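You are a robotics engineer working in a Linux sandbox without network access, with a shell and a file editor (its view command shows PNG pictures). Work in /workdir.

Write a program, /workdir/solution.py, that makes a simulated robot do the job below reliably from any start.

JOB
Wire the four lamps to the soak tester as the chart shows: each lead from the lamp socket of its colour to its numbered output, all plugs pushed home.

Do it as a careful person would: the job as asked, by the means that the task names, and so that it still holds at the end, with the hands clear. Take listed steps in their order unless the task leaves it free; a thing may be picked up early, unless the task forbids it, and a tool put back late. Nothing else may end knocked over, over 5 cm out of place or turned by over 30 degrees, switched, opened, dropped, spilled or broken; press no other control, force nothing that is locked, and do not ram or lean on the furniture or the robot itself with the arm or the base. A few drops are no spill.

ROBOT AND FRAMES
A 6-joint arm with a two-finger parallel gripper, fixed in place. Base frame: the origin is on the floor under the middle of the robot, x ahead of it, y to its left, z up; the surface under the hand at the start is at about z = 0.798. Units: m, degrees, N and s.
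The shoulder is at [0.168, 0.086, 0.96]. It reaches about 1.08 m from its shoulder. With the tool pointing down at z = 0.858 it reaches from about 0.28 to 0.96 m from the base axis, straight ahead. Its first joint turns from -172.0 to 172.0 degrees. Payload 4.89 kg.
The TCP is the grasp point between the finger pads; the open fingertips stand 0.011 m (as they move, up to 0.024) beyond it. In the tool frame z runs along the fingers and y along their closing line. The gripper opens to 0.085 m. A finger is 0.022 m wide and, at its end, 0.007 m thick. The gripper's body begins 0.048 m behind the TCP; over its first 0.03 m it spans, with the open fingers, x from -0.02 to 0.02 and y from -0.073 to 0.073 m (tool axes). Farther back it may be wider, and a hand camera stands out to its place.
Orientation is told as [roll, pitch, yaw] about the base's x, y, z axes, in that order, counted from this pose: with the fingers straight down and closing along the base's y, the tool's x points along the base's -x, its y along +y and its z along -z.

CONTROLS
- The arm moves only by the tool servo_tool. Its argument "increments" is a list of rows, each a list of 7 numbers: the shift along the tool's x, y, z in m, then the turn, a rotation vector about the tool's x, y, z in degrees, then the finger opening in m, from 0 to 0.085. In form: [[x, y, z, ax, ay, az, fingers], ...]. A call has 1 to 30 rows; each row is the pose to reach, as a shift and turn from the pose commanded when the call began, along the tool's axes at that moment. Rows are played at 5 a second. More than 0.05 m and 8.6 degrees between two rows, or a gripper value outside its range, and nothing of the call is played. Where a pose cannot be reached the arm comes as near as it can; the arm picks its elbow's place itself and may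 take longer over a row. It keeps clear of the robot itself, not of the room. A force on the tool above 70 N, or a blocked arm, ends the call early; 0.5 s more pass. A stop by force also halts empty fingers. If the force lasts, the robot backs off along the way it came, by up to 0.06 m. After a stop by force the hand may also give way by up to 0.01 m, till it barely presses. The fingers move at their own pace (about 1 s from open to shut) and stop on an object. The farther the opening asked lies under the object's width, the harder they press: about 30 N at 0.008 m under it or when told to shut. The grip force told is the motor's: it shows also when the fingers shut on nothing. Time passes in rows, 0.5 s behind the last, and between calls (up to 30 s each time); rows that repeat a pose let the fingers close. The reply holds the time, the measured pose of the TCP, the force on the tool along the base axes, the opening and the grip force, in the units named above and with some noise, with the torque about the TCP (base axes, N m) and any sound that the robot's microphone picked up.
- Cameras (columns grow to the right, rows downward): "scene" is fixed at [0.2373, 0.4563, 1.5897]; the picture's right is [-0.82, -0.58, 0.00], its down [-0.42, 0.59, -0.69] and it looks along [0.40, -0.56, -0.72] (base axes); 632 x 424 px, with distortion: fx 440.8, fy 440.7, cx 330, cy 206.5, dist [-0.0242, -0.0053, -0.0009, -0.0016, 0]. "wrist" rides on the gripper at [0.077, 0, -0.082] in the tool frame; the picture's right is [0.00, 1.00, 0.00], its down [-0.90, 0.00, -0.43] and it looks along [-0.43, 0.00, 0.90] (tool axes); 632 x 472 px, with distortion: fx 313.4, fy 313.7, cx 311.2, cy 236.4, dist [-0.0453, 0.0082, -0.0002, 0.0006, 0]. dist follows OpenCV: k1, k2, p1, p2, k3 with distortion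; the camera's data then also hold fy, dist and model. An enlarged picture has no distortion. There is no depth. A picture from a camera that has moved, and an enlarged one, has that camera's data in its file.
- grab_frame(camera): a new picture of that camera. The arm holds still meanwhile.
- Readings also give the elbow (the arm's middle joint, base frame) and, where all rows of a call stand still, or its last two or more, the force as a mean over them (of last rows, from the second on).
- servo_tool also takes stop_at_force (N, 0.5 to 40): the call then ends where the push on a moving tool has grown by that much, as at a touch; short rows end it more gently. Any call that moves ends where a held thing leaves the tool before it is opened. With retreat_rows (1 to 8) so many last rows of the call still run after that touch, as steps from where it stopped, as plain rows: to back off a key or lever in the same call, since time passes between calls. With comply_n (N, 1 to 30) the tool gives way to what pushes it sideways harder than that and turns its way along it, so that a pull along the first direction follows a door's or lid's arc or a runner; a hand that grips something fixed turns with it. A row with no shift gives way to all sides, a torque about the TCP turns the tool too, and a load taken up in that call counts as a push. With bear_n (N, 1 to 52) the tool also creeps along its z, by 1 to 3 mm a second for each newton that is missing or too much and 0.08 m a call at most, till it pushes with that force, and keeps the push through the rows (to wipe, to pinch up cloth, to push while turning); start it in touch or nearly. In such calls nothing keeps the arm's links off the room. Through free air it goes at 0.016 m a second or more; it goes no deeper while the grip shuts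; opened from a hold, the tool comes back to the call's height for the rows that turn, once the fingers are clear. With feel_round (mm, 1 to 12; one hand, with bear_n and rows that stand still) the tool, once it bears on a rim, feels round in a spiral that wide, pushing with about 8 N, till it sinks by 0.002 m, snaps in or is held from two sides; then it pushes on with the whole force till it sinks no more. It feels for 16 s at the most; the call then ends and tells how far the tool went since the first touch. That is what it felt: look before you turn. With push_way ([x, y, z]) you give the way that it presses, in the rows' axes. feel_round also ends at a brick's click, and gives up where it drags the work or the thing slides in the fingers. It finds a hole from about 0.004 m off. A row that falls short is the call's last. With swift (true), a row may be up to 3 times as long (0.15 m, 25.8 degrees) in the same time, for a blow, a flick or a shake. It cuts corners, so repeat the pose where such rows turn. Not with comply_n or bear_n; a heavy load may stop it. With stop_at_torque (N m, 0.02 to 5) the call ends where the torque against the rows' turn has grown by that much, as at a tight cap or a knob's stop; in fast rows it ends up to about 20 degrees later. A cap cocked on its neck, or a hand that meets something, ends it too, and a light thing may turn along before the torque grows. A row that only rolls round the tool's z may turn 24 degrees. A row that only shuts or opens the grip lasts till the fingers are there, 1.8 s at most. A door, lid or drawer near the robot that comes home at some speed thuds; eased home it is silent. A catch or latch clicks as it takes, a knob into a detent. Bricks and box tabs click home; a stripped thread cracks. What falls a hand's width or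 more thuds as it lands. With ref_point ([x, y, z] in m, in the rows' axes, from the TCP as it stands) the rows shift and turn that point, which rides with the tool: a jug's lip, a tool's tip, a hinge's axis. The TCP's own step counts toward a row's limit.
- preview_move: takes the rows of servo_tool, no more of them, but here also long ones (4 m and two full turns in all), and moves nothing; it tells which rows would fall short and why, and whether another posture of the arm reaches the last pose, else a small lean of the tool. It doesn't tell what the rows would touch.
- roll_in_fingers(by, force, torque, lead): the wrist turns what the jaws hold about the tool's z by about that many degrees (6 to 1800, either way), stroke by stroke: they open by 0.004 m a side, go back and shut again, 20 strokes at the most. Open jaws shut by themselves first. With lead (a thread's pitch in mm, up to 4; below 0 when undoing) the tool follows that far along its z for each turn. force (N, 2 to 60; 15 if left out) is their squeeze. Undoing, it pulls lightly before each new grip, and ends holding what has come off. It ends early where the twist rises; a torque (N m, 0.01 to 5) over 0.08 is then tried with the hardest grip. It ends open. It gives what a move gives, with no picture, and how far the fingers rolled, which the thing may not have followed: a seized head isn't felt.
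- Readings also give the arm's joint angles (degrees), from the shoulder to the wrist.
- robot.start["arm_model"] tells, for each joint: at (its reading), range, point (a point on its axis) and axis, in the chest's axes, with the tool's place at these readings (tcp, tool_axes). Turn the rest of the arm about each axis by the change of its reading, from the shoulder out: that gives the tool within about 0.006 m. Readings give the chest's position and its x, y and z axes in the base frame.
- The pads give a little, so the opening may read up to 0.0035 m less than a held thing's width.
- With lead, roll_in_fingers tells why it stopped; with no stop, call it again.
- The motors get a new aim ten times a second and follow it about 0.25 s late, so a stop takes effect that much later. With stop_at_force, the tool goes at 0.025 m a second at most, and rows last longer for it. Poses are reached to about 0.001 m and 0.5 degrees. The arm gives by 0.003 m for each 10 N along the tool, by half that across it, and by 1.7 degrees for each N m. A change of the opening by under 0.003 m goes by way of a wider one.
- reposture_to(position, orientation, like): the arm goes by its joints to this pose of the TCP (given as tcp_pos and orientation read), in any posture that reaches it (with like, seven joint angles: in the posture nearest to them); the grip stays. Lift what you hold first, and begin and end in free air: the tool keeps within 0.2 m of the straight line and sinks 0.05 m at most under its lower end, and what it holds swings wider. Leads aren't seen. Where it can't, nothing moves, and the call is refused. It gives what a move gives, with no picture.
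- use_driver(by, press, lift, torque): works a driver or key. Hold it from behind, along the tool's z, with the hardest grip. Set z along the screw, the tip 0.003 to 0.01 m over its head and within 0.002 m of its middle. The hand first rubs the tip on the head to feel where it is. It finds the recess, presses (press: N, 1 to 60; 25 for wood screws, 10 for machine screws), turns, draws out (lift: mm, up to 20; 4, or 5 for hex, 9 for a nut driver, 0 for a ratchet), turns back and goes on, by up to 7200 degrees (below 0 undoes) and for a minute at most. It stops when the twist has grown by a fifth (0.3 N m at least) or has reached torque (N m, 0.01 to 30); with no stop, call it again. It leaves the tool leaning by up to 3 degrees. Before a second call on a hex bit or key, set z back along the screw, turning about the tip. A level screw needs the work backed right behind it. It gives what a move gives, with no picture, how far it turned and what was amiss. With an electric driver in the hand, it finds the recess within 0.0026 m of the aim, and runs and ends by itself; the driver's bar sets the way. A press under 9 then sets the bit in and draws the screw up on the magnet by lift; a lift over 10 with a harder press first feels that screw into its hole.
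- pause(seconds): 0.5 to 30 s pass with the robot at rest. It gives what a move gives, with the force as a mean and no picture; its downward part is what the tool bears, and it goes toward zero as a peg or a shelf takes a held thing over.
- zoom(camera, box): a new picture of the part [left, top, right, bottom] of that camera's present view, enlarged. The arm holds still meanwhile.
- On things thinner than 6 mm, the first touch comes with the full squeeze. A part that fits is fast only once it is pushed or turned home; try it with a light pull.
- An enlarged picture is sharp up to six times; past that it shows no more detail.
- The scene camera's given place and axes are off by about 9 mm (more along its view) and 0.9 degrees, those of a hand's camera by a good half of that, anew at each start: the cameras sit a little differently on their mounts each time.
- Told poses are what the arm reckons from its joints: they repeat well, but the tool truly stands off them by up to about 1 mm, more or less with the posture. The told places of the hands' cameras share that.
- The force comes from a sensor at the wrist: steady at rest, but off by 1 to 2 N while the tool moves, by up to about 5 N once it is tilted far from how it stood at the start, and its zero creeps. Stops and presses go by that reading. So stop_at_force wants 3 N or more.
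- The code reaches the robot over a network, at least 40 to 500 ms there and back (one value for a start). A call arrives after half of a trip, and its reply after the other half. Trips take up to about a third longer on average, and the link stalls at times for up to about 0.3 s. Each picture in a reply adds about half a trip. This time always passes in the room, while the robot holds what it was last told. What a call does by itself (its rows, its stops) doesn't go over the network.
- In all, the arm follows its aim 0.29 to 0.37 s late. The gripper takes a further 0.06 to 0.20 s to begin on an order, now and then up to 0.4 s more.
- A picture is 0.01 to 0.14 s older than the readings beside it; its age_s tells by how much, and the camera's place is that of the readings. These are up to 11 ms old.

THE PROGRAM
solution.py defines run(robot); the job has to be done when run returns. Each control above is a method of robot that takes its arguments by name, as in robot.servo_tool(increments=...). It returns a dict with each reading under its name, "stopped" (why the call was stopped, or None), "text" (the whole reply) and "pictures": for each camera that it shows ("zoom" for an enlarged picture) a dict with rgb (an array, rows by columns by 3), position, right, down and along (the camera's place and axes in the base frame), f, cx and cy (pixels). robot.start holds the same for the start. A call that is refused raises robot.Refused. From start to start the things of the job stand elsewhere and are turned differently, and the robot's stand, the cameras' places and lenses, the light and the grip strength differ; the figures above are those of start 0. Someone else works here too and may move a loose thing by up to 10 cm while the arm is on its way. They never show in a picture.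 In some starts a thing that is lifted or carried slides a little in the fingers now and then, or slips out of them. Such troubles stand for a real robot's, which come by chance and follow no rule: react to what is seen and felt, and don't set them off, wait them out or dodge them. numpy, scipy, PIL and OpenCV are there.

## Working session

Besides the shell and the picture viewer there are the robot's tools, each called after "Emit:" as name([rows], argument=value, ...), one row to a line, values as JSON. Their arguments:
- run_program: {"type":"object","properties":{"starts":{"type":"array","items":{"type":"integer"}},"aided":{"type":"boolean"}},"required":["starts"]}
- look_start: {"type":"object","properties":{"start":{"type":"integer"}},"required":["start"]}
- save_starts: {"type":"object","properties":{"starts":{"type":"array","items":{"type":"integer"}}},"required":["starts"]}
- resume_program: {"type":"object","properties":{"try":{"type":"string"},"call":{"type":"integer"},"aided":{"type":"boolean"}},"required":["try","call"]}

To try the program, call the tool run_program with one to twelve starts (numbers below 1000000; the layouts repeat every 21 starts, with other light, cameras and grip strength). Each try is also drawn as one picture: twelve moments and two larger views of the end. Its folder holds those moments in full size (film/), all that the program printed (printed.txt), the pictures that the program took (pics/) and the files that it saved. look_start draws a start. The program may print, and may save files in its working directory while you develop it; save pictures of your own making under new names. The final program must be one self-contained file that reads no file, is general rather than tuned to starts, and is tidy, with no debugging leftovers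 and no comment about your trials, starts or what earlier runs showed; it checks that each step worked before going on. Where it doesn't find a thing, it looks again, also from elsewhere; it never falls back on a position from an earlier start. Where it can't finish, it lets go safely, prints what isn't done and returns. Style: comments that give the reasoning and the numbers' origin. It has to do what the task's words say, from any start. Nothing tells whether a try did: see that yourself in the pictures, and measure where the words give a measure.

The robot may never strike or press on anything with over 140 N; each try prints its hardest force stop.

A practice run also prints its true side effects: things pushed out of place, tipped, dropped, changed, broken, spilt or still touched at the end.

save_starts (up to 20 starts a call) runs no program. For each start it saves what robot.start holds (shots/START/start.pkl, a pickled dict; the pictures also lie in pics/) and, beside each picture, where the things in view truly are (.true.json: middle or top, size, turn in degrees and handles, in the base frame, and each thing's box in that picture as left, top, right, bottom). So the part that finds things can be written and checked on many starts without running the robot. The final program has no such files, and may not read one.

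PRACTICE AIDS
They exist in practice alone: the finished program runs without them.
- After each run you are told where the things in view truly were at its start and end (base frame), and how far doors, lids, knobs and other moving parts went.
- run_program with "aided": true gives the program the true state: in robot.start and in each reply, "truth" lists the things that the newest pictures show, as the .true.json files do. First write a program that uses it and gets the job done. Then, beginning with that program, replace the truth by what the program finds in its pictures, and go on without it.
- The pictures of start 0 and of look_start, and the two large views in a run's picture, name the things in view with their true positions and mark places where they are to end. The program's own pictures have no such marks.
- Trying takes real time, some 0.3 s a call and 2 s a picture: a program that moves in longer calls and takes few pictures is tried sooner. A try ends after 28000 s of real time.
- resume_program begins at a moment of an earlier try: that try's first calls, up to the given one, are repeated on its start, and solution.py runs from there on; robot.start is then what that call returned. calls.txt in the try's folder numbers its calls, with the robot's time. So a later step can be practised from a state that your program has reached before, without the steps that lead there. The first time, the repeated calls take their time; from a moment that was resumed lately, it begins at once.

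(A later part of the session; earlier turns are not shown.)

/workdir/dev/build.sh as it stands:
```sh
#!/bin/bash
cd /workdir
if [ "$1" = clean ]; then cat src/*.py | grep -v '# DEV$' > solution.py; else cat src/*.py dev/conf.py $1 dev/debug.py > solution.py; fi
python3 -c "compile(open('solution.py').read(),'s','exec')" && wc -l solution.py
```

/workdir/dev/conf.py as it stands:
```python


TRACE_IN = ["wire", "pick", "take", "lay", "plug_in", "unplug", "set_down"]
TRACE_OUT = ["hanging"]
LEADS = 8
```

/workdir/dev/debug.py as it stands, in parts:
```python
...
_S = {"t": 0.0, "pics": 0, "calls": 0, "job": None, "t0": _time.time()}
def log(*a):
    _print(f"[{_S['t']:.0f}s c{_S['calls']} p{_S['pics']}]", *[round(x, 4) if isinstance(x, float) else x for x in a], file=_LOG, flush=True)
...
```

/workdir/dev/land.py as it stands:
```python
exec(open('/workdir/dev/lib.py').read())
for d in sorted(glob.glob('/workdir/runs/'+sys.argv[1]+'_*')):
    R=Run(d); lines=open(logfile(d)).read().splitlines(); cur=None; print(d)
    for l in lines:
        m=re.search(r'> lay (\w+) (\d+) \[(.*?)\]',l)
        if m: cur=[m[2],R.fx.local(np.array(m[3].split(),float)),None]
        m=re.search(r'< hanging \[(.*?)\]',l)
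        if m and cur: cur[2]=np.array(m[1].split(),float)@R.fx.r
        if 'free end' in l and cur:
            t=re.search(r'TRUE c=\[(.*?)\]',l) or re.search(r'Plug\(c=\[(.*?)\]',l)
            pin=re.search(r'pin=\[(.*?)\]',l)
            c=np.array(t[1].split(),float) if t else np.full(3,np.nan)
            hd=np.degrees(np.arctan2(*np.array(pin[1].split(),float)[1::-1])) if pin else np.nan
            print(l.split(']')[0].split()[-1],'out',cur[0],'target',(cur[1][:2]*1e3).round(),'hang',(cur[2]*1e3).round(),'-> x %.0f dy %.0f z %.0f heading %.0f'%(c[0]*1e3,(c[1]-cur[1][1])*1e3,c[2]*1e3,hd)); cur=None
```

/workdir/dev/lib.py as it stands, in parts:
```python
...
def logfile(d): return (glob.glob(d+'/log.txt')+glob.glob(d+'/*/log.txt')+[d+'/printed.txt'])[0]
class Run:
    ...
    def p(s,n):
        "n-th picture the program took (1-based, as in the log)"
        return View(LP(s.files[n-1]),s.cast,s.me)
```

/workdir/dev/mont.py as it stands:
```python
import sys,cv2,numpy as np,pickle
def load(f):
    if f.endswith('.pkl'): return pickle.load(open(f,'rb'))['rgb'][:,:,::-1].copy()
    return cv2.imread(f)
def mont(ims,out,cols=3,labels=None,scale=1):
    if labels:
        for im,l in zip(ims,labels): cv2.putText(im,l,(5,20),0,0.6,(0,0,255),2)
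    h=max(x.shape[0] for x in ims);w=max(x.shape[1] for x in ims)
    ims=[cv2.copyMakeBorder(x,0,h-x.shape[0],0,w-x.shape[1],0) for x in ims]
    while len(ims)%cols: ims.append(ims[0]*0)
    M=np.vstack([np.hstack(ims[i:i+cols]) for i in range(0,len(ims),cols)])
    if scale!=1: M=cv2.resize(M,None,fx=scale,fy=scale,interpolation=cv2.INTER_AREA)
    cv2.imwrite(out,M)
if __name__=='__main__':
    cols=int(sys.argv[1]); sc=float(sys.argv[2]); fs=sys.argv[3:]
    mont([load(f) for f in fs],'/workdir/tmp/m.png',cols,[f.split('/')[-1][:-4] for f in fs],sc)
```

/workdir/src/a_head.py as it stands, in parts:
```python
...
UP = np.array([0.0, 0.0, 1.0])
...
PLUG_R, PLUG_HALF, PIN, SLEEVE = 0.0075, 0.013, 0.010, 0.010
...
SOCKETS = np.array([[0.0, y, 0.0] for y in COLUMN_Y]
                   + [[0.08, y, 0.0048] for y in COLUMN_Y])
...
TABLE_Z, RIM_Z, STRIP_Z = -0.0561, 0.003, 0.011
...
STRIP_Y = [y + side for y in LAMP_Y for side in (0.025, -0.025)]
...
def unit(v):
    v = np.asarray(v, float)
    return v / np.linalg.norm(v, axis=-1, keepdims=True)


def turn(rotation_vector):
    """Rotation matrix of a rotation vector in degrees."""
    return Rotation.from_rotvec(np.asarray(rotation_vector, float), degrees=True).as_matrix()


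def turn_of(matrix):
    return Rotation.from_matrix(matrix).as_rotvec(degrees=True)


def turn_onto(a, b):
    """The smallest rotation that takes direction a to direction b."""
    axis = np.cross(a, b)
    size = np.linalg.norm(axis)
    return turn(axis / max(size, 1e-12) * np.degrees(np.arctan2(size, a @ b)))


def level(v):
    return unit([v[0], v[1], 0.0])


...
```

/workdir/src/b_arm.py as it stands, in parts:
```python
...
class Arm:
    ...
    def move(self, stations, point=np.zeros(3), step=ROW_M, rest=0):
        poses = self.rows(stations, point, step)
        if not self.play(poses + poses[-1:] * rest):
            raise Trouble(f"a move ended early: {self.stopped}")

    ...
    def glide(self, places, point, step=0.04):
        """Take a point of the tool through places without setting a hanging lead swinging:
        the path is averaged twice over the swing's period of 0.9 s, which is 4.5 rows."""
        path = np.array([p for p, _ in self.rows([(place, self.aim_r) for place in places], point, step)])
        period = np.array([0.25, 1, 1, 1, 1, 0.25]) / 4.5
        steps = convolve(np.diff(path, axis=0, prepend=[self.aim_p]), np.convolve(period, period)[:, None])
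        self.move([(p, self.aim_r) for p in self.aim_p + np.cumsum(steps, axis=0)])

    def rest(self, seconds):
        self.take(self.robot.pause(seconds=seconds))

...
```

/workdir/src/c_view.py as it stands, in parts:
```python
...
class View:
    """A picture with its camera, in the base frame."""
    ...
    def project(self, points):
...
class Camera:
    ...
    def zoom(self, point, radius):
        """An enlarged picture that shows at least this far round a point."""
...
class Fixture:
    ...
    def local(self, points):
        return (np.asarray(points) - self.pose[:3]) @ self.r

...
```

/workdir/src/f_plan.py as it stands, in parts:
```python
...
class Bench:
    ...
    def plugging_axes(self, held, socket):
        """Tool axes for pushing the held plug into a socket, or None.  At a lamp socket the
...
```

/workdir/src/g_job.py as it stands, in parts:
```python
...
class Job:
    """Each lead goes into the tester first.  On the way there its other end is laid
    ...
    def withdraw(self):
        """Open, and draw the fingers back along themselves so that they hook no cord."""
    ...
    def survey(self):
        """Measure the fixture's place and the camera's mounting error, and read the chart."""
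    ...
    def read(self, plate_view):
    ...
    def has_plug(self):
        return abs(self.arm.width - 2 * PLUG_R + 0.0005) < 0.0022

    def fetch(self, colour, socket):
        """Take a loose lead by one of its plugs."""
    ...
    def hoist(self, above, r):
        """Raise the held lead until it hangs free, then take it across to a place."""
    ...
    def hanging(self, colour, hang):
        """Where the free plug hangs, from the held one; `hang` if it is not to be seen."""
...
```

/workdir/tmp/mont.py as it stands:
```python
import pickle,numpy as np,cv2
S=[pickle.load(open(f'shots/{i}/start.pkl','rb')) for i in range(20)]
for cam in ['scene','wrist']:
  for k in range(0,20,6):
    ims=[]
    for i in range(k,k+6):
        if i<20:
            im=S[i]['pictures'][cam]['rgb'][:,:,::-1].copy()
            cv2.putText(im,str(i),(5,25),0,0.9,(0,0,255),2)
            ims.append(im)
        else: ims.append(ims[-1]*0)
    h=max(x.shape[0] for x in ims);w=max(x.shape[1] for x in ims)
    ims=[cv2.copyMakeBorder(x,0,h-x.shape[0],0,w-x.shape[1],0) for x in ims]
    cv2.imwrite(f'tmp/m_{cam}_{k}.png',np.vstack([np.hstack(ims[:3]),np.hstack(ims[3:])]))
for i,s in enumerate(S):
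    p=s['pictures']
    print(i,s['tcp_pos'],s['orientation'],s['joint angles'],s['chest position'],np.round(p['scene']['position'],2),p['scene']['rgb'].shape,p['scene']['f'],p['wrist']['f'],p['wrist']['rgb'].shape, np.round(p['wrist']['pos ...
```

```bash
cd /workdir && for s in 0 1 4 6; do echo == $s; grep -h "SNAP\|TROUBLE" runs/016_start$s/log.txt | sed 's/\.0\b//g' | cut -c1-120; done; grep -h "push\|mean\|free force" runs/016_start0/log.txt | head -32 | cut -c1-110
```

```text
== 0
[50s c23 p10] SNAP hang [([-1.6, -4, 89.7], 123, 3)] held [-29.3, 50, 300.1]
[59s c27 p12] SNAP near [([1.4, 0, 29.7], 123, 3)] held [-27.5, 54.2, 240]
[66s c31 p14] SNAP over [([-2.6, 1, 25.7], 123, 3)] held [-28.7, 54.5, 237]
[72s c35 p16] SNAP down0 [([-2.6, 1, 25.7], 123, 3)] held [-28.9, 54.5, 233.7]
[78s c39 p18] SNAP down1 [([0.4, -3, 23.7], 119, 4)] held [-29, 54.6, 231.2]
[84s c43 p20] SNAP down2 [([1.4, -4, 23.7], 119, 7)] held [-28.8, 54.7, 228.2]
[89s c47 p22] SNAP down3 [([1.4, -5, 22.7], 119, 11)] held [-28.8, 54.6, 225.2]
[92s c50 p24] SNAP 0.15 [([8.4, -10, 19.7], 121, 31)] held [-12.9, 64.1, 200.7]
[94s c53 p26] SNAP 0.4 [([18.4, -12, 13.7], 136, 58)] held [14.3, 80.4, 160.5]
[98s c56 p28] SNAP final [([19.4, -61, -38.3], 86, 50)] held [79.3, 120.3, 65]
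[149s c94 p31] SNAP done [] held [80, 120, 4.8]
[185s c107 p35] SNAP hang [([3.4, 0, 88.7], 114, 3)] held [-29.4, 50.6, 300]
[194s c111 p37] SNAP near [([-2.6, 0, 30.7], 114, 3)] held [-32.2, 50.6, 242]
[202s c115 p39] SNAP over [([-0.6, 1, 25.7], 114, 3)] held [-30.3, 51, 237.2]
[208s c119 p41] SNAP down0 [([-0.6, 1, 25.7], 114, 3)] held [-30.4, 50.8, 234.4]
[213s c123 p43] SNAP down1 [([5.4, 20, 19.7], 116, 8)] held [-30.3, 50.8, 231.6]
[219s c127 p45] SNAP down2 [([1.4, 20, 15.7], 115, 8)] held [-30.4, 50.8, 228.2]
[225s c131 p47] SNAP down3 [([1.4, 21, 14.7], 114, 7)] held [-30.4, 50.6, 224.9]
[227s c134 p49] SNAP 0.15 [([6.4, 16, 15.7], 116, 34)] held [-13.6, 51.7, 201.5]
[230s c137 p51] SNAP 0.4 [([14.4, 12, 12.7], 125, 67)] held [13.4, 54.6, 160.9]
[233s c140 p53] SNAP final [([15.4, 10, 7.7], 138, 90)] held [79, 60.2, 65.6]
[284s c178 p56] SNAP done [([13.4, 11, 7.7], 126, 90)] held [80, 60, 4.8]
== 1
[50s c23 p10] SNAP hang [([-7.4, -8.3, 89.4], 87, 3)] held [-28.8, 50, 299.9]
[59s c27 p12] SNAP near [([-0.3, 0.7, 29.4], 87, 3)] held [-21.3, 58.6, 240.7]
[66s c31 p14] SNAP over [([0.7, 1.7, 25.4], 87, 3)] held [-20.6, 58, 237.4]
[72s c35 p16] SNAP down0 [([-13.4, -22.3, 25.4], 82, 3)] held [-20.4, 57.9, 234]
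[78s c39 p18] SNAP down1 [([-4.4, -19.3, 23.4], 85, 4)] held [-20.4, 57.8, 231.7]
[83s c43 p20] SNAP down2 [([-0.4, -21.3, 19.4], 85, 4)] held [-20.6, 58, 228.3]
[89s c47 p22] SNAP down3 [([0.6, -22.3, 16.4], 86, 4)] held [-20.5, 58, 225]
[91s c50 p24] SNAP 0.15 [([13.5, -28.4, -3.6], 86, 9)] held [-5.8, 67.8, 200.8]
[93s c53 p26] SNAP 0.4 [([27.5, -30.4, -23.6], 85, 26)] held [19, 82.8, 161.3]
[97s c56 p28] SNAP final [] held [79.8, 120.8, 64.9]
[146s c94 p31] SNAP done [] held [80, 120, 4.8]
[182s c107 p35] SNAP hang [([2.4, -1.3, 89.4], 112, 3)] held [-29.5, 51.4, 300.5]
[191s c111 p37] SNAP near [([-0.6, 0.7, 29.4], 112, 3)] held [-31.9, 52.1, 241]
[198s c115 p39] SNAP over [([-0.6, 0.7, 25.4], 112, 3)] held [-31.2, 51.7, 237.6]
[204s c119 p41] SNAP down0 [([0.4, -1.3, 22.4], 110, 3)] held [-31.4, 51.7, 234.2]
[209s c123 p43] SNAP down1 [([0.4, -1.3, 22.4], 110, 3)] held [-31.3, 51.6, 232.2]
[215s c127 p45] SNAP down2 [([0.4, -2.3, 22.4], 110, 4)] held [-31.2, 51.6, 229]
[220s c131 p47] SNAP down3 [([2.4, -2.3, 22.4], 110, 8)] held [-31.3, 51.5, 225.6]
[222s c134 p49] SNAP 0.15 [([9.4, -9.4, 19.4], 113, 34)] held [-15.3, 52.9, 201.7]
[225s c137 p51] SNAP 0.4 [([44.3, -24.5, -23.6], 109, 23)] held [13, 55, 161.7]
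[228s c140 p53] SNAP final [([41.3, -30.5, -25.6], 85, 38)] held [79.2, 61.3, 65.6]
[278s c178 p56] SNAP done [([32.1, -68.5, -27.6], 42, 45)] held [80, 60, 4.8]
== 4
[53s c23 p10] SNAP hang [([-3.1, -5, 94], 121, 3)] held [-29.6, 50.2, 300]
[63s c27 p12] SNAP near [([0.9, -0, 29], 121, 3)] held [-25.7, 55.2, 235.9]
[71s c31 p14] SNAP over [([-0.1, 1, 26], 121, 3)] held [-26.8, 55.8, 232.5]
[77s c35 p16] SNAP down0 [([22, 15.8, 24], 127, 8)] held [-26.6, 55.8, 229.5]
[83s c39 p18] SNAP down1 [([-16.1, -6, 23], 118, 5)] held [-26.7, 55.9, 227.4]
[89s c43 p20] SNAP down2 [([6.9, -7.1, 23], 123, 1)] held [-27, 55.7, 224.1]
[96s c47 p22] SNAP down3 [([8.9, -8.1, 23], 123, 5)] held [-26.7, 55.6, 220.8]
[98s c50 p24] SNAP 0.15 [([19.9, -9.1, 19], 128, 34)] held [-10.8, 65.4, 198]
[101s c53 p26] SNAP 0.4 [([28.9, -8.2, 11], 144, 66)] held [15.5, 81.3, 158.2]
[105s c56 p28] SNAP final [([31.9, -7.2, 5], 161, 83)] held [79.3, 120.5, 65.4]
[160s c94 p31] SNAP done [([30.8, -19.2, 9], 25, 71)] held [80, 120, 4.8]
[198s c107 p35] SNAP hang [([0.8, -5, 95], 124, 3)] held [-29.1, 50.9, 300.1]
[208s c111 p37] SNAP near [([-1.2, 1, 29], 124, 3)] held [-30.4, 55.9, 235.4]
[216s c115 p39] SNAP over [([-1.2, 1, 29], 124, 3)] held [-29.6, 55.1, 232.2]
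[222s c119 p41] SNAP down0 [([20.9, 22.9, 24], 131, 9)] held [-29.3, 55.1, 229]
[228s c123 p43] SNAP down1 [([-12, 26, 19], 124, 10)] held [-29.3, 54.9, 226.7]
[234s c127 p45] SNAP down2 [([-0.1, 20, 16], 126, 8)] held [-29.3, 54.9, 223.6]
[240s c131 p47] SNAP down3 [([-0, 28, 12], 126, 9)] held [-29.4, 54.9, 220.2]
[242s c134 p49] SNAP 0.15 [([12, 27.9, -11], 125, 8)] held [-13.1, 56, 197]
[245s c137 p51] SNAP 0.4 [([25, 23.8, -27], 127, 39)] held [14.4, 57.6, 158.1]
[249s c140 p53] SNAP final [([26.9, 19.8, -32], 93, 60)] held [78.9, 60.6, 65.7]
[304s c178 p56] SNAP done [([26.9, 19.8, -33], 74, 70)] held [80, 60, 4.8]
== 6
[48s c23 p10] SNAP hang [([-1.1, -4.9, 88.5], 124, 3)] held [-29.3, 49.4, 299.4]
[56s c27 p12] SNAP near [([0.9, 1.1, 31.5], 124, 3)] held [-28.1, 54.5, 241.8]
[64s c31 p14] SNAP over [([-0.1, 0.1, 25.5], 123, 3)] held [-28.8, 53.7, 236.5]
[69s c35 p16] SNAP down0 [([-37.2, -21.9, 25.5], 115, 7)] held [-28.7, 53.7, 233.1]
[74s c39 p18] SNAP down1 [([-6.2, -12.9, 23.5], 124, 4)] held [-28.8, 53.5, 229.9]
[79s c43 p20] SNAP down2 [([-5.2, -13.9, 23.5], 124, 8)] held [-28.5, 53.6, 226.6]
[84s c47 p22] SNAP down3 [([-4.2, -14.9, 22.5], 124, 11)] held [-28.6, 53.8, 224.6]
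[86s c50 p24] SNAP 0.15 [([4.8, -17, 19.5], 128, 36)] held [-12.5, 63.6, 200.3]
[89s c53 p26] SNAP 0.4 [([13.8, -16, 13.5], 140, 58)] held [14.6, 80.3, 161]
[92s c56 p28] SNAP final [([-11.2, -35.9, -31.5], 74, 59)] held [80.1, 119.5, 64.5]
[140s c96 p32] SNAP done [] held [80, 120, 4.8]
[173s c109 p36] SNAP hang [([1.3, -2.9, 89.5], 112, 3)] held [-29.3, 50.4, 300.6]
[182s c113 p38] SNAP near [([0.3, 2.1, 30.5], 112, 3)] held [-30.4, 53.5, 241]
[189s c117 p40] SNAP over [([0.3, -0.9, 25.5], 112, 3)] held [-31, 51.6, 236.8]
[195s c121 p42] SNAP down0 [([-35.8, -20.9, 25.5], 105, 7)] held [-30.8, 51.8, 233.6]
[200s c125 p44] SNAP down1 [([3.3, -11, 23.5], 115, 3)] held [-31, 51.5, 230.2]
[205s c129 p46] SNAP down2 [([4.3, -12, 23.5], 115, 6)] held [-31.1, 51.6, 228]
[210s c133 p48] SNAP down3 [([5.3, -13, 22.5], 115, 10)] held [-31, 51.5, 224.7]
[212s c136 p50] SNAP 0.15 [([14.3, -17, 19.5], 118, 36)] held [-13.8, 52.8, 200.3]
[214s c139 p52] SNAP 0.4 [([23.2, -19, 13.5], 129, 58)] held [13.5, 54.7, 160.6]
[217s c142 p54] SNAP final [([-3.7, -12.9, 8.5], 154, 90)] held [79.4, 60.6, 65.4]
[265s c182 p58] SNAP done [([-13.8, -23.9, 7.5], 153, 90)] held [80, 60, 4.8]
[104s c60 p29] free force [0.73 2.06 1.9 ]
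[106s c61 p29] push 0.0 [-0.526  0.161  0.338] [0.76 2.04 1.97]
[107s c62 p29]    mean [0.74 2.21 1.99] []
[108s c63 p29] push 1.0 [-0.54  -0.062 -0.662] [0.38 2.21 1.82]
[110s c64 p29]    mean [0.31 2.24 1.87] []
[111s c65 p29] push 2.0 [-0.474 -0.062 -0.929] [0.58 2.04 3.88]
[112s c66 p29]    mean [0.8  1.8  4.53] []
[114s c67 p29] push 3.0 [-0.408 -0.061 -1.096] [0.37 2.2  6.75]
[115s c68 p29]    mean [0.57 1.97 6.95] []
[117s c69 p29] push 4.0 [-0.104 -0.194 -1.43 ] [0.74 1.7  8.6 ]
[118s c70 p29]    mean [1.14 1.32 8.28] []
[119s c71 p29] push 5.0 [ 0.629  0.076 -1.93 ] [1.12 1.14 8.32]
[120s c72 p29]    mean [1.7  0.14 6.51] []
[122s c73 p29] push 6.0 [ 0.867  0.045 -3.296] [ 2.18 -0.27  6.9 ]
[123s c74 p29]    mean [ 2.13 -0.2   7.03] []
[125s c75 p29] push 7.0 [ 0.817 -0.041 -4.196] [ 2.15 -0.24  7.52]
[126s c76 p29]    mean [ 2.14 -0.22  7.62] []
[127s c77 p29] push 8.0 [ 0.833 -0.128 -4.563] [ 2.05 -0.03  8.32]
[129s c78 p29]    mean [2.1  0.01 8.46] []
[130s c79 p29] push 9.0 [ 0.948 -0.074 -4.929] [ 2.18 -0.06  9.86]
[131s c80 p29]    mean [ 2.11 -0.09  9.92] []
[133s c81 p29] push 10.0 [ 0.977  0.132 -5.495] [ 2.05  0.04 11.73]
[134s c82 p29]    mean [ 2.04  0.02 11.82] []
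[136s c83 p29] push 11.0 [ 0.927  0.045 -5.695] [ 1.93 -0.01 12.64]
[137s c84 p29]    mean [ 1.92 -0.04 12.74] []
[138s c85 p29] push 12.0 [ 0.905  0.095 -6.261] [ 1.86 -0.03 14.3 ]
[140s c86 p29]    mean [ 1.89 -0.06 14.39] []
[141s c87 p29] push 13.0 [ 0.912  0.062 -8.429] [ 2.52 -0.52 11.73]
[142s c88 p29]    mean [ 2.54 -0.48 11.22] []
[144s c89 p29] push 16.0 [ 1.15   0.032 -9.795] [ 2.13 -0.31 14.59]
[146s c90 p29] push 10.5 [ 1.097 -0.001 -9.763] [ 3.12 -1.05  3.91]
[239s c144 p54] free force [0.52 2.12 2.09]
```

```bash
cd /workdir && python3 dev/land.py 013 2>&1 | sed 's/\. / /g; s/\.\]/]/g; s/  */ /g'; grep -h "PRINT\|trying\|> wire" runs/013_start4/printed.txt | cut -c1-130
```

```text
/workdir/runs/013_start0
p12 out 15 target [-120 -205] hang [ 33 -52 -216] -> x nan dy nan z nan heading nan
p17 out 15 target [-105 -205] hang [ 33 -51 -218] -> x -34 dy -46 z -37 heading 141
p21 out 15 target [-110 -155] hang [ 33 -50 -221] -> x -28 dy -28 z 7 heading 113
p33 out 14 target [-120 -155] hang [ 29 -53 -216] -> x -14 dy -202 z -49 heading 156
p37 out 14 target [-105 -155] hang [ 17 -48 -210] -> x -83 dy -13 z 20 heading 138
p46 out 13 target [-120 -85] hang [ 15 -41 -206] -> x -105 dy 59 z 18 heading 117
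p55 out 12 target [-120 -35] hang [ 19 -56 -210] -> x -112 dy -17 z 20 heading 168
p64 out 11 target [-120 35] hang [ 27 -39 -209] -> x -31 dy -19 z -26 heading 102
p68 out 11 target [-105 35] hang [ 23 -50 -207] -> x -48 dy -35 z 15 heading 125
p80 out 10 target [-120 85] hang [ 47 -43 -217] -> x -75 dy -94 z -31 heading nan
p84 out 10 target [-105 85] hang [ 27 -54 -222] -> x -74 dy -3 z 20 heading 149
p93 out 9 target [-120 155] hang [ 27 -46 -207] -> x -104 dy -33 z 10 heading 144
p99 out 9 target [-105 155] hang [ 21 -52 -212] -> x -114 dy -34 z 11 heading 124
p105 out 9 target [-110 205] hang [ 18 -53 -216] -> x -80 dy -20 z 15 heading 122
p114 out 8 target [-120 205] hang [ 21 -54 -210] -> x -121 dy 3 z 18 heading 142
/workdir/runs/013_start1
p11 out 15 target [-120 -205] hang [ 33 -53 -216] -> x -37 dy -97 z -49 heading 162
p15 out 15 target [-105 -205] hang [ 21 -52 -217] -> x -69 dy -9 z 19 heading 130
p23 out 14 target [-120 -155] hang [ 33 -55 -219] -> x -80 dy -182 z -49 heading 174
p29 out 14 target [-105 -155] hang [ 19 -53 -218] -> x -88 dy -6 z 19 heading 133
p37 out 13 target [-120 -85] hang [ 22 -60 -214] -> x -2 dy -35 z -23 heading -178
p41 out 13 target [-105 -85] hang [ 23 -55 -214] -> x -46 dy -29 z 21 heading -176
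p47 out 13 target [-110 -35] hang [ 22 -56 -216] -> x -52 dy -19 z 19 heading 119
p56 out 12 target [-120 -35] hang [ 28 -55 -216] -> x -102 dy -0 z 18 heading 147
p64 out 11 target [-120 35] hang [ 52 -33 -218] -> x -48 dy -48 z -30 heading -81
p68 out 11 target [-105 35] hang [ 39 -35 -213] -> x -42 dy -30 z 14 heading 129
p77 out 10 target [-120 85] hang [ 10 -72 -214] -> x -41 dy 2 z -28 heading 128
p81 out 10 target [-105 85] hang [ 23 -53 -215] -> x -37 dy -1 z -16 heading 114
p85 out 10 target [-110 155] hang [ 19 -46 -204] -> x -41 dy -69 z -27 heading 128
p90 out 10 target [-110 35] hang [ 17 -48 -204] -> x -89 dy -8 z 21 heading 135
p99 out 10 target [-135 85] hang [ -10 -55 -210] -> x -106 dy -5 z 24 heading 123
p109 out 9 target [-120 155] hang [ 49 -34 -208] -> x -36 dy -9 z 21 heading 162
p117 out 8 target [-120 205] hang [ 10 -60 -213] -> x -109 dy -6 z 18 heading 140
/workdir/runs/013_start4
p12 out 15 target [-120 -205] hang [ 32 -57 -215] -> x nan dy nan z nan heading nan
p16 out 15 target [-105 -205] hang [ 30 -52 -215] -> x nan dy nan z nan heading nan
p20 out 15 target [-110 -155] hang [ 29 -55 -219] -> x -30 dy -30 z 6 heading 114
p26 out 15 target [-110 -205] hang [ 27 -53 -216] -> x -6 dy -49 z -37 heading nan
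p30 out 15 target [-135 -205] hang [ 27 -52 -216] -> x -2 dy -91 z -38 heading 148
p34 out 15 target [-120 -205] hang [ 27 -53 -216] -> x -58 dy -12 z 20 heading 132
p42 out 14 target [-120 -155] hang [ 28 -52 -210] -> x -19 dy -169 z -49 heading 138
p46 out 14 target [-105 -155] hang [ 22 -56 -216] -> x -86 dy -5 z 19 heading 133
p55 out 13 target [-120 -85] hang [ 37 -26 -210] -> x -13 dy -36 z -23 heading 176
p59 out 13 target [-105 -85] hang [ 23 -50 -211] -> x -106 dy -26 z -32 heading 175
p63 out 13 target [-110 -35] hang [ 10 -50 -214] -> x -72 dy -18 z 19 heading 132
p72 out 12 target [-120 -35] hang [ 24 -52 -210] -> x -110 dy -3 z 19 heading 146
p93 out 11 target [-105 35] hang [ 45 -43 -212] -> x -54 dy 14 z 22 heading nan
p103 out 11 target [-110 85] hang [ 32 -45 -220] -> x -86 dy -179 z 24 heading 119
p154 out 8 target [-120 205] hang [ 61 -35 -205] -> x nan dy nan z nan heading nan
p164 out 8 target [-105 205] hang [ 26 -60 -222] -> x nan dy nan z nan heading nan
/workdir/runs/013_start6
p12 out 15 target [-120 -205] hang [ 35 -63 -215] -> x -27 dy -101 z -49 heading 177
p16 out 15 target [-105 -205] hang [ 21 -50 -220] -> x -74 dy -14 z 19 heading 137
p24 out 14 target [-120 -155] hang [ 24 -59 -210] -> x -91 dy 4 z 19 heading 133
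p32 out 13 target [-120 -85] hang [ 24 -59 -215] -> x -31 dy -14 z -27 heading -148
p36 out 13 target [-105 -85] hang [ 16 -52 -210] -> x -41 dy -32 z 16 heading 125
p45 out 12 target [-120 -35] hang [ 21 -54 -210] -> x -116 dy -6 z 13 heading 152
p53 out 12 target [-105 -35] hang [ 13 -57 -222] -> x -79 dy 6 z 18 heading 127
[18s c11 p6] > wire 15
Output 8: there is no room for the fingers at the orange plug; trying again.
Output 8: there is no room for the fingers at the orange plug; trying again.
[414s c177 p37] > wire 14
[560s c239 p49] > wire 13
[768s c328 p67] > wire 12
[861s c369 p76] > wire 11
Output 4: the plug sits badly in the fingers; trying again.
Output 4: a move ended early: stopped in row 4: the arm was blocked (forearm on something outside); the commanded pose is now the 
Output 4: a move ended early: stopped in row 4: the arm was blocked (forearm on something outside); the commanded pose is now the 
Output 4: a move ended early: stopped in row 4: the arm was blocked (forearm on something outside); the commanded pose is now the 
Output 4: a move ended early: stopped in row 4: the arm was blocked (forearm on something outside); the commanded pose is now the 
Output 4: the plug is no longer between the pads; trying again.
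Output 4: the orange plug is not where it was; trying again.
[1187s c512 p107] > wire 10
Output 3: a move ended early: stopped in row 5: the arm was blocked (forearm on something outside); the commanded pose is now the 
Output 3: a move ended early: stopped in row 5: the arm was blocked (forearm on something outside); the commanded pose is now the 
Output 3: a move ended early: stopped in row 5: the arm was blocked (forearm on something outside); the commanded pose is now the 
Output 3: a move ended early: stopped in row 5: the arm was blocked (forearm on something outside); the commanded pose is now the 
Output 3: a move ended early: stopped in row 5: the arm was blocked (forearm on something outside); the commanded pose is now the 
Output 3: a move ended early: stopped in row 5: the arm was blocked (forearm on something outside); the commanded pose is now the 
Output 3: a move ended early: stopped in row 5: the arm was blocked (forearm on something outside); the commanded pose is now the 
Output 3: a move ended early: stopped in row 5: the arm was blocked (forearm on something outside); the commanded pose is now the 
Output 3: a move ended early: stopped in row 5: the arm was blocked (forearm on something outside); the commanded pose is now the 
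Output 3: a move ended early: stopped in row 5: the arm was blocked (forearm on something outside); the commanded pose is now the 
[1370s c605 p128] > wire 9
Output 2: a move ended early: stopped in row 5: the arm was blocked (forearm on something outside); the commanded pose is now the 
Output 2: a move ended early: stopped in row 5: the arm was blocked (forearm on something outside); the commanded pose is now the 
Output 2: a move ended early: stopped in row 5: the arm was blocked (forearm on something outside); the commanded pose is now the 
Output 2: a move ended early: stopped in row 5: the arm was blocked (forearm on something outside); the commanded pose is now the 
Output 2: a move ended early: stopped in row 5: the arm was blocked (forearm on something outside); the commanded pose is now the 
Output 2: a move ended early: stopped in row 5: the arm was blocked (forearm on something outside); the commanded pose is now the 
Output 2: a move ended early: stopped in row 5: the arm was blocked (forearm on something outside); the commanded pose is now the 
Output 2: a move ended early: stopped in row 5: the arm was blocked (forearm on something outside); the commanded pose is now the 
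Output 2: a move ended early: stopped in row 5: the arm was blocked (forearm on something outside); the commanded pose is now the 
Output 2: a move ended early: stopped in row 5: the arm was blocked (forearm on something outside); the commanded pose is now the 
[1550s c698 p149] > wire 8
Output 1: the plug sits badly in the fingers; trying again.
Output 1: the plug sits badly in the fingers; trying again.
```

```bash
cd /workdir && python3 - <<'E'
exec(open('dev/lib.py').read())
ims=[];lab=[]
for d in ('013_start0','013_start1'):
    R=Run(d); lines=open(logfile(R.d)).read().splitlines()
    ns=[int(re.search(r' p(\d+)\]',l)[1]) for l in lines if '> wire' in l][1:]+[len(R.files)]
    for n in (ns[1],ns[4],ns[7]):
        ims.append(cv2.imread(R.files[n-1])); lab.append(f'{d[-1]}:{n}')
mont(ims,'/workdir/tmp/m.png',3,lab,0.8)
E
```

```text
(no output)
```

View /workdir/tmp/m.png

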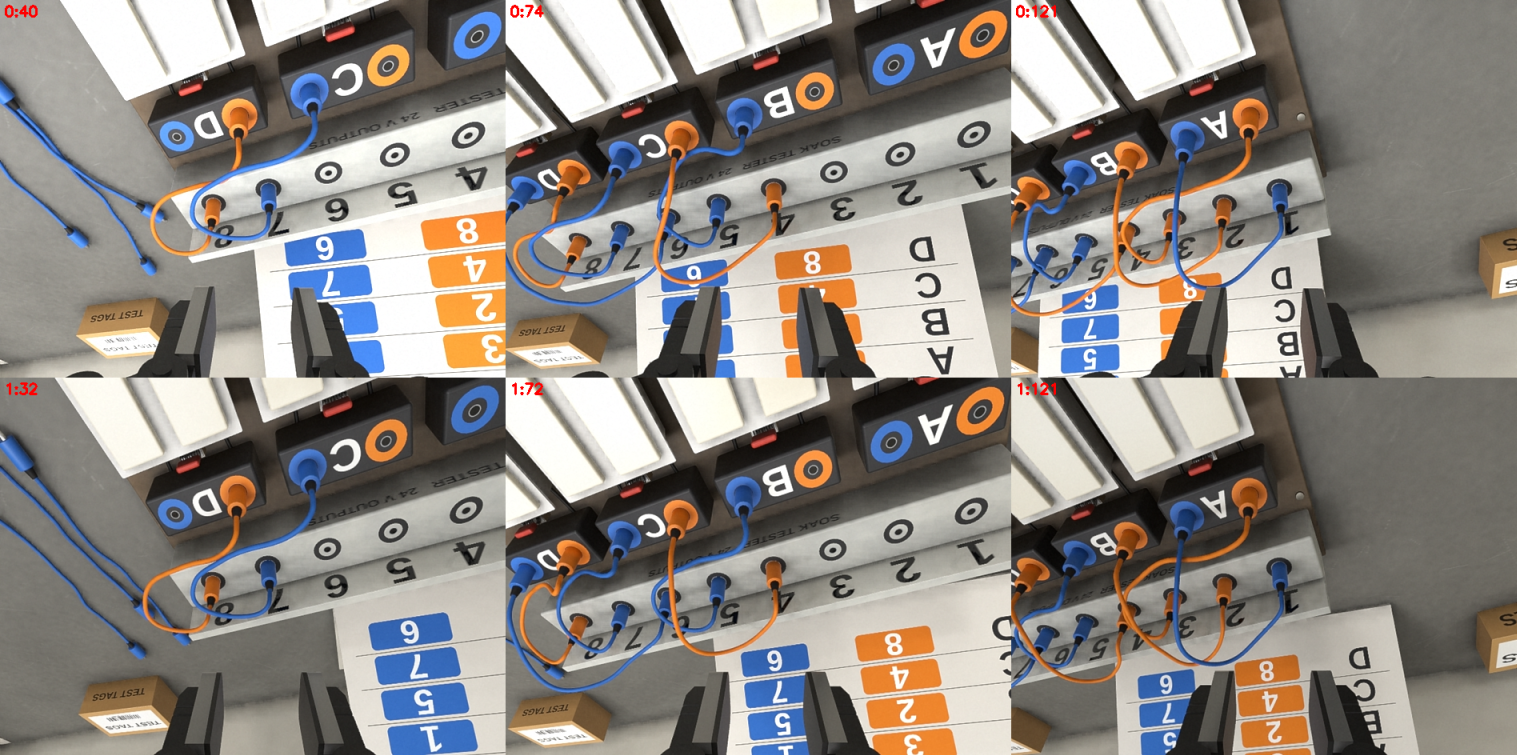

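```bash
cd /workdir && cat > dev/e12.py <<'E'


def run(robot):
    job = Job(robot); _S["job"] = job
    job.survey(); arm, fx, bench = job.arm, job.fixture, job.bench
    S = View(robot.start["pictures"]["scene"])
    rng = np.random.default_rng(int(np.asarray(robot.start["pictures"]["scene"]["rgb"], float).sum()))
    V = [(T, x, k, rho) for T in (12, 13) for x in (-0.08, -0.10, -0.12) for k in (0, 1, 2) for rho in (0.175, 0.19, 0.205)]
    colour = "blue"
    for _ in range(3):
        try: job.fetch(colour, 12); break
        except Trouble as e: log("TROUBLE", e); job.withdraw()
    centre = job.held.centre
    for n, i in enumerate(rng.permutation(len(V))[:18]):
        T, x, k, rho = V[i]; mouth = fx.sockets[T]
        strips = sorted(STRIP_Y); j = int(np.abs(np.array(strips) - SOCKETS[T, 1]).argmin())
        target = fx.at([x, strips[j + k], STRIP_Z])
        try:
            final = job.plugging_axes(T); heading = level(final[:, 2])
            def leaning(degrees): return turn(np.cross(UP, heading) * degrees) @ final
            r, hang = leaning(30), 0.058 * heading - 0.21 * UP
            job.hoist(np.r_[(target - hang)[:2], fx.pose[2] + job.CARRY_Z], r)
            arm.rest(7.0)
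            hang = job.hanging(colour, hang)
            down = target + (PLUG_HALF + PIN - 0.003) * UP - hang
            arm.glide([np.r_[down[:2], down[2] + 0.02], down], centre, step=0.012)
            end = mouth + 0.06 * UP
            u0, u1 = unit(down - target), unit(end - target); sweep = turn_of(turn_onto(u0, u1))
            at = lambda t, d: target + d * turn(sweep * t) @ u0
            arm.move([(at(0.25, rho + 0.01), r), (at(0.5, rho), r), (at(0.75, (rho + np.linalg.norm(end - target)) / 2), leaning(15)), (end, final), (mouth + 0.03 * UP, final)], centre, step=0.02, rest=3)
            u, v = S.project(target + 0.03 * fx.x); half = 80; hv = half * 424 / 632; u = np.clip(u, half, 632 - half); v = np.clip(v, hv, 424 - hv)
            rep = robot.zoom(camera="scene", box=[int(a) for a in (u - half, v - hv, u + half, v + hv)])
            free = [t for t in rep["truth"] if colour + " plug" in t["name"] and np.linalg.norm(t["centre"] - mouth - 0.03 * UP) > 0.03 and abs(fx.local(t["centre"])[1]) < 0.24]
            log("SAMPLE", dict(n=n, T=T, x=x, k=k, rho=rho, ty=strips[j + k], hang=(hang @ fx.r).round(3).tolist(), free=[(fx.local(t["centre"]).round(4).tolist(), float((t["yaw"] - 90 - fx.pose[3]) % 180), t["tilt"]) for t in free]))
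            if not job.has_plug(): log("LOST"); return
        except Trouble as e:
            log("TROUBLE", e)
            if "early" in str(e): return
E
dev/build.sh dev/e12.py
```

```text
1538 solution.py
```

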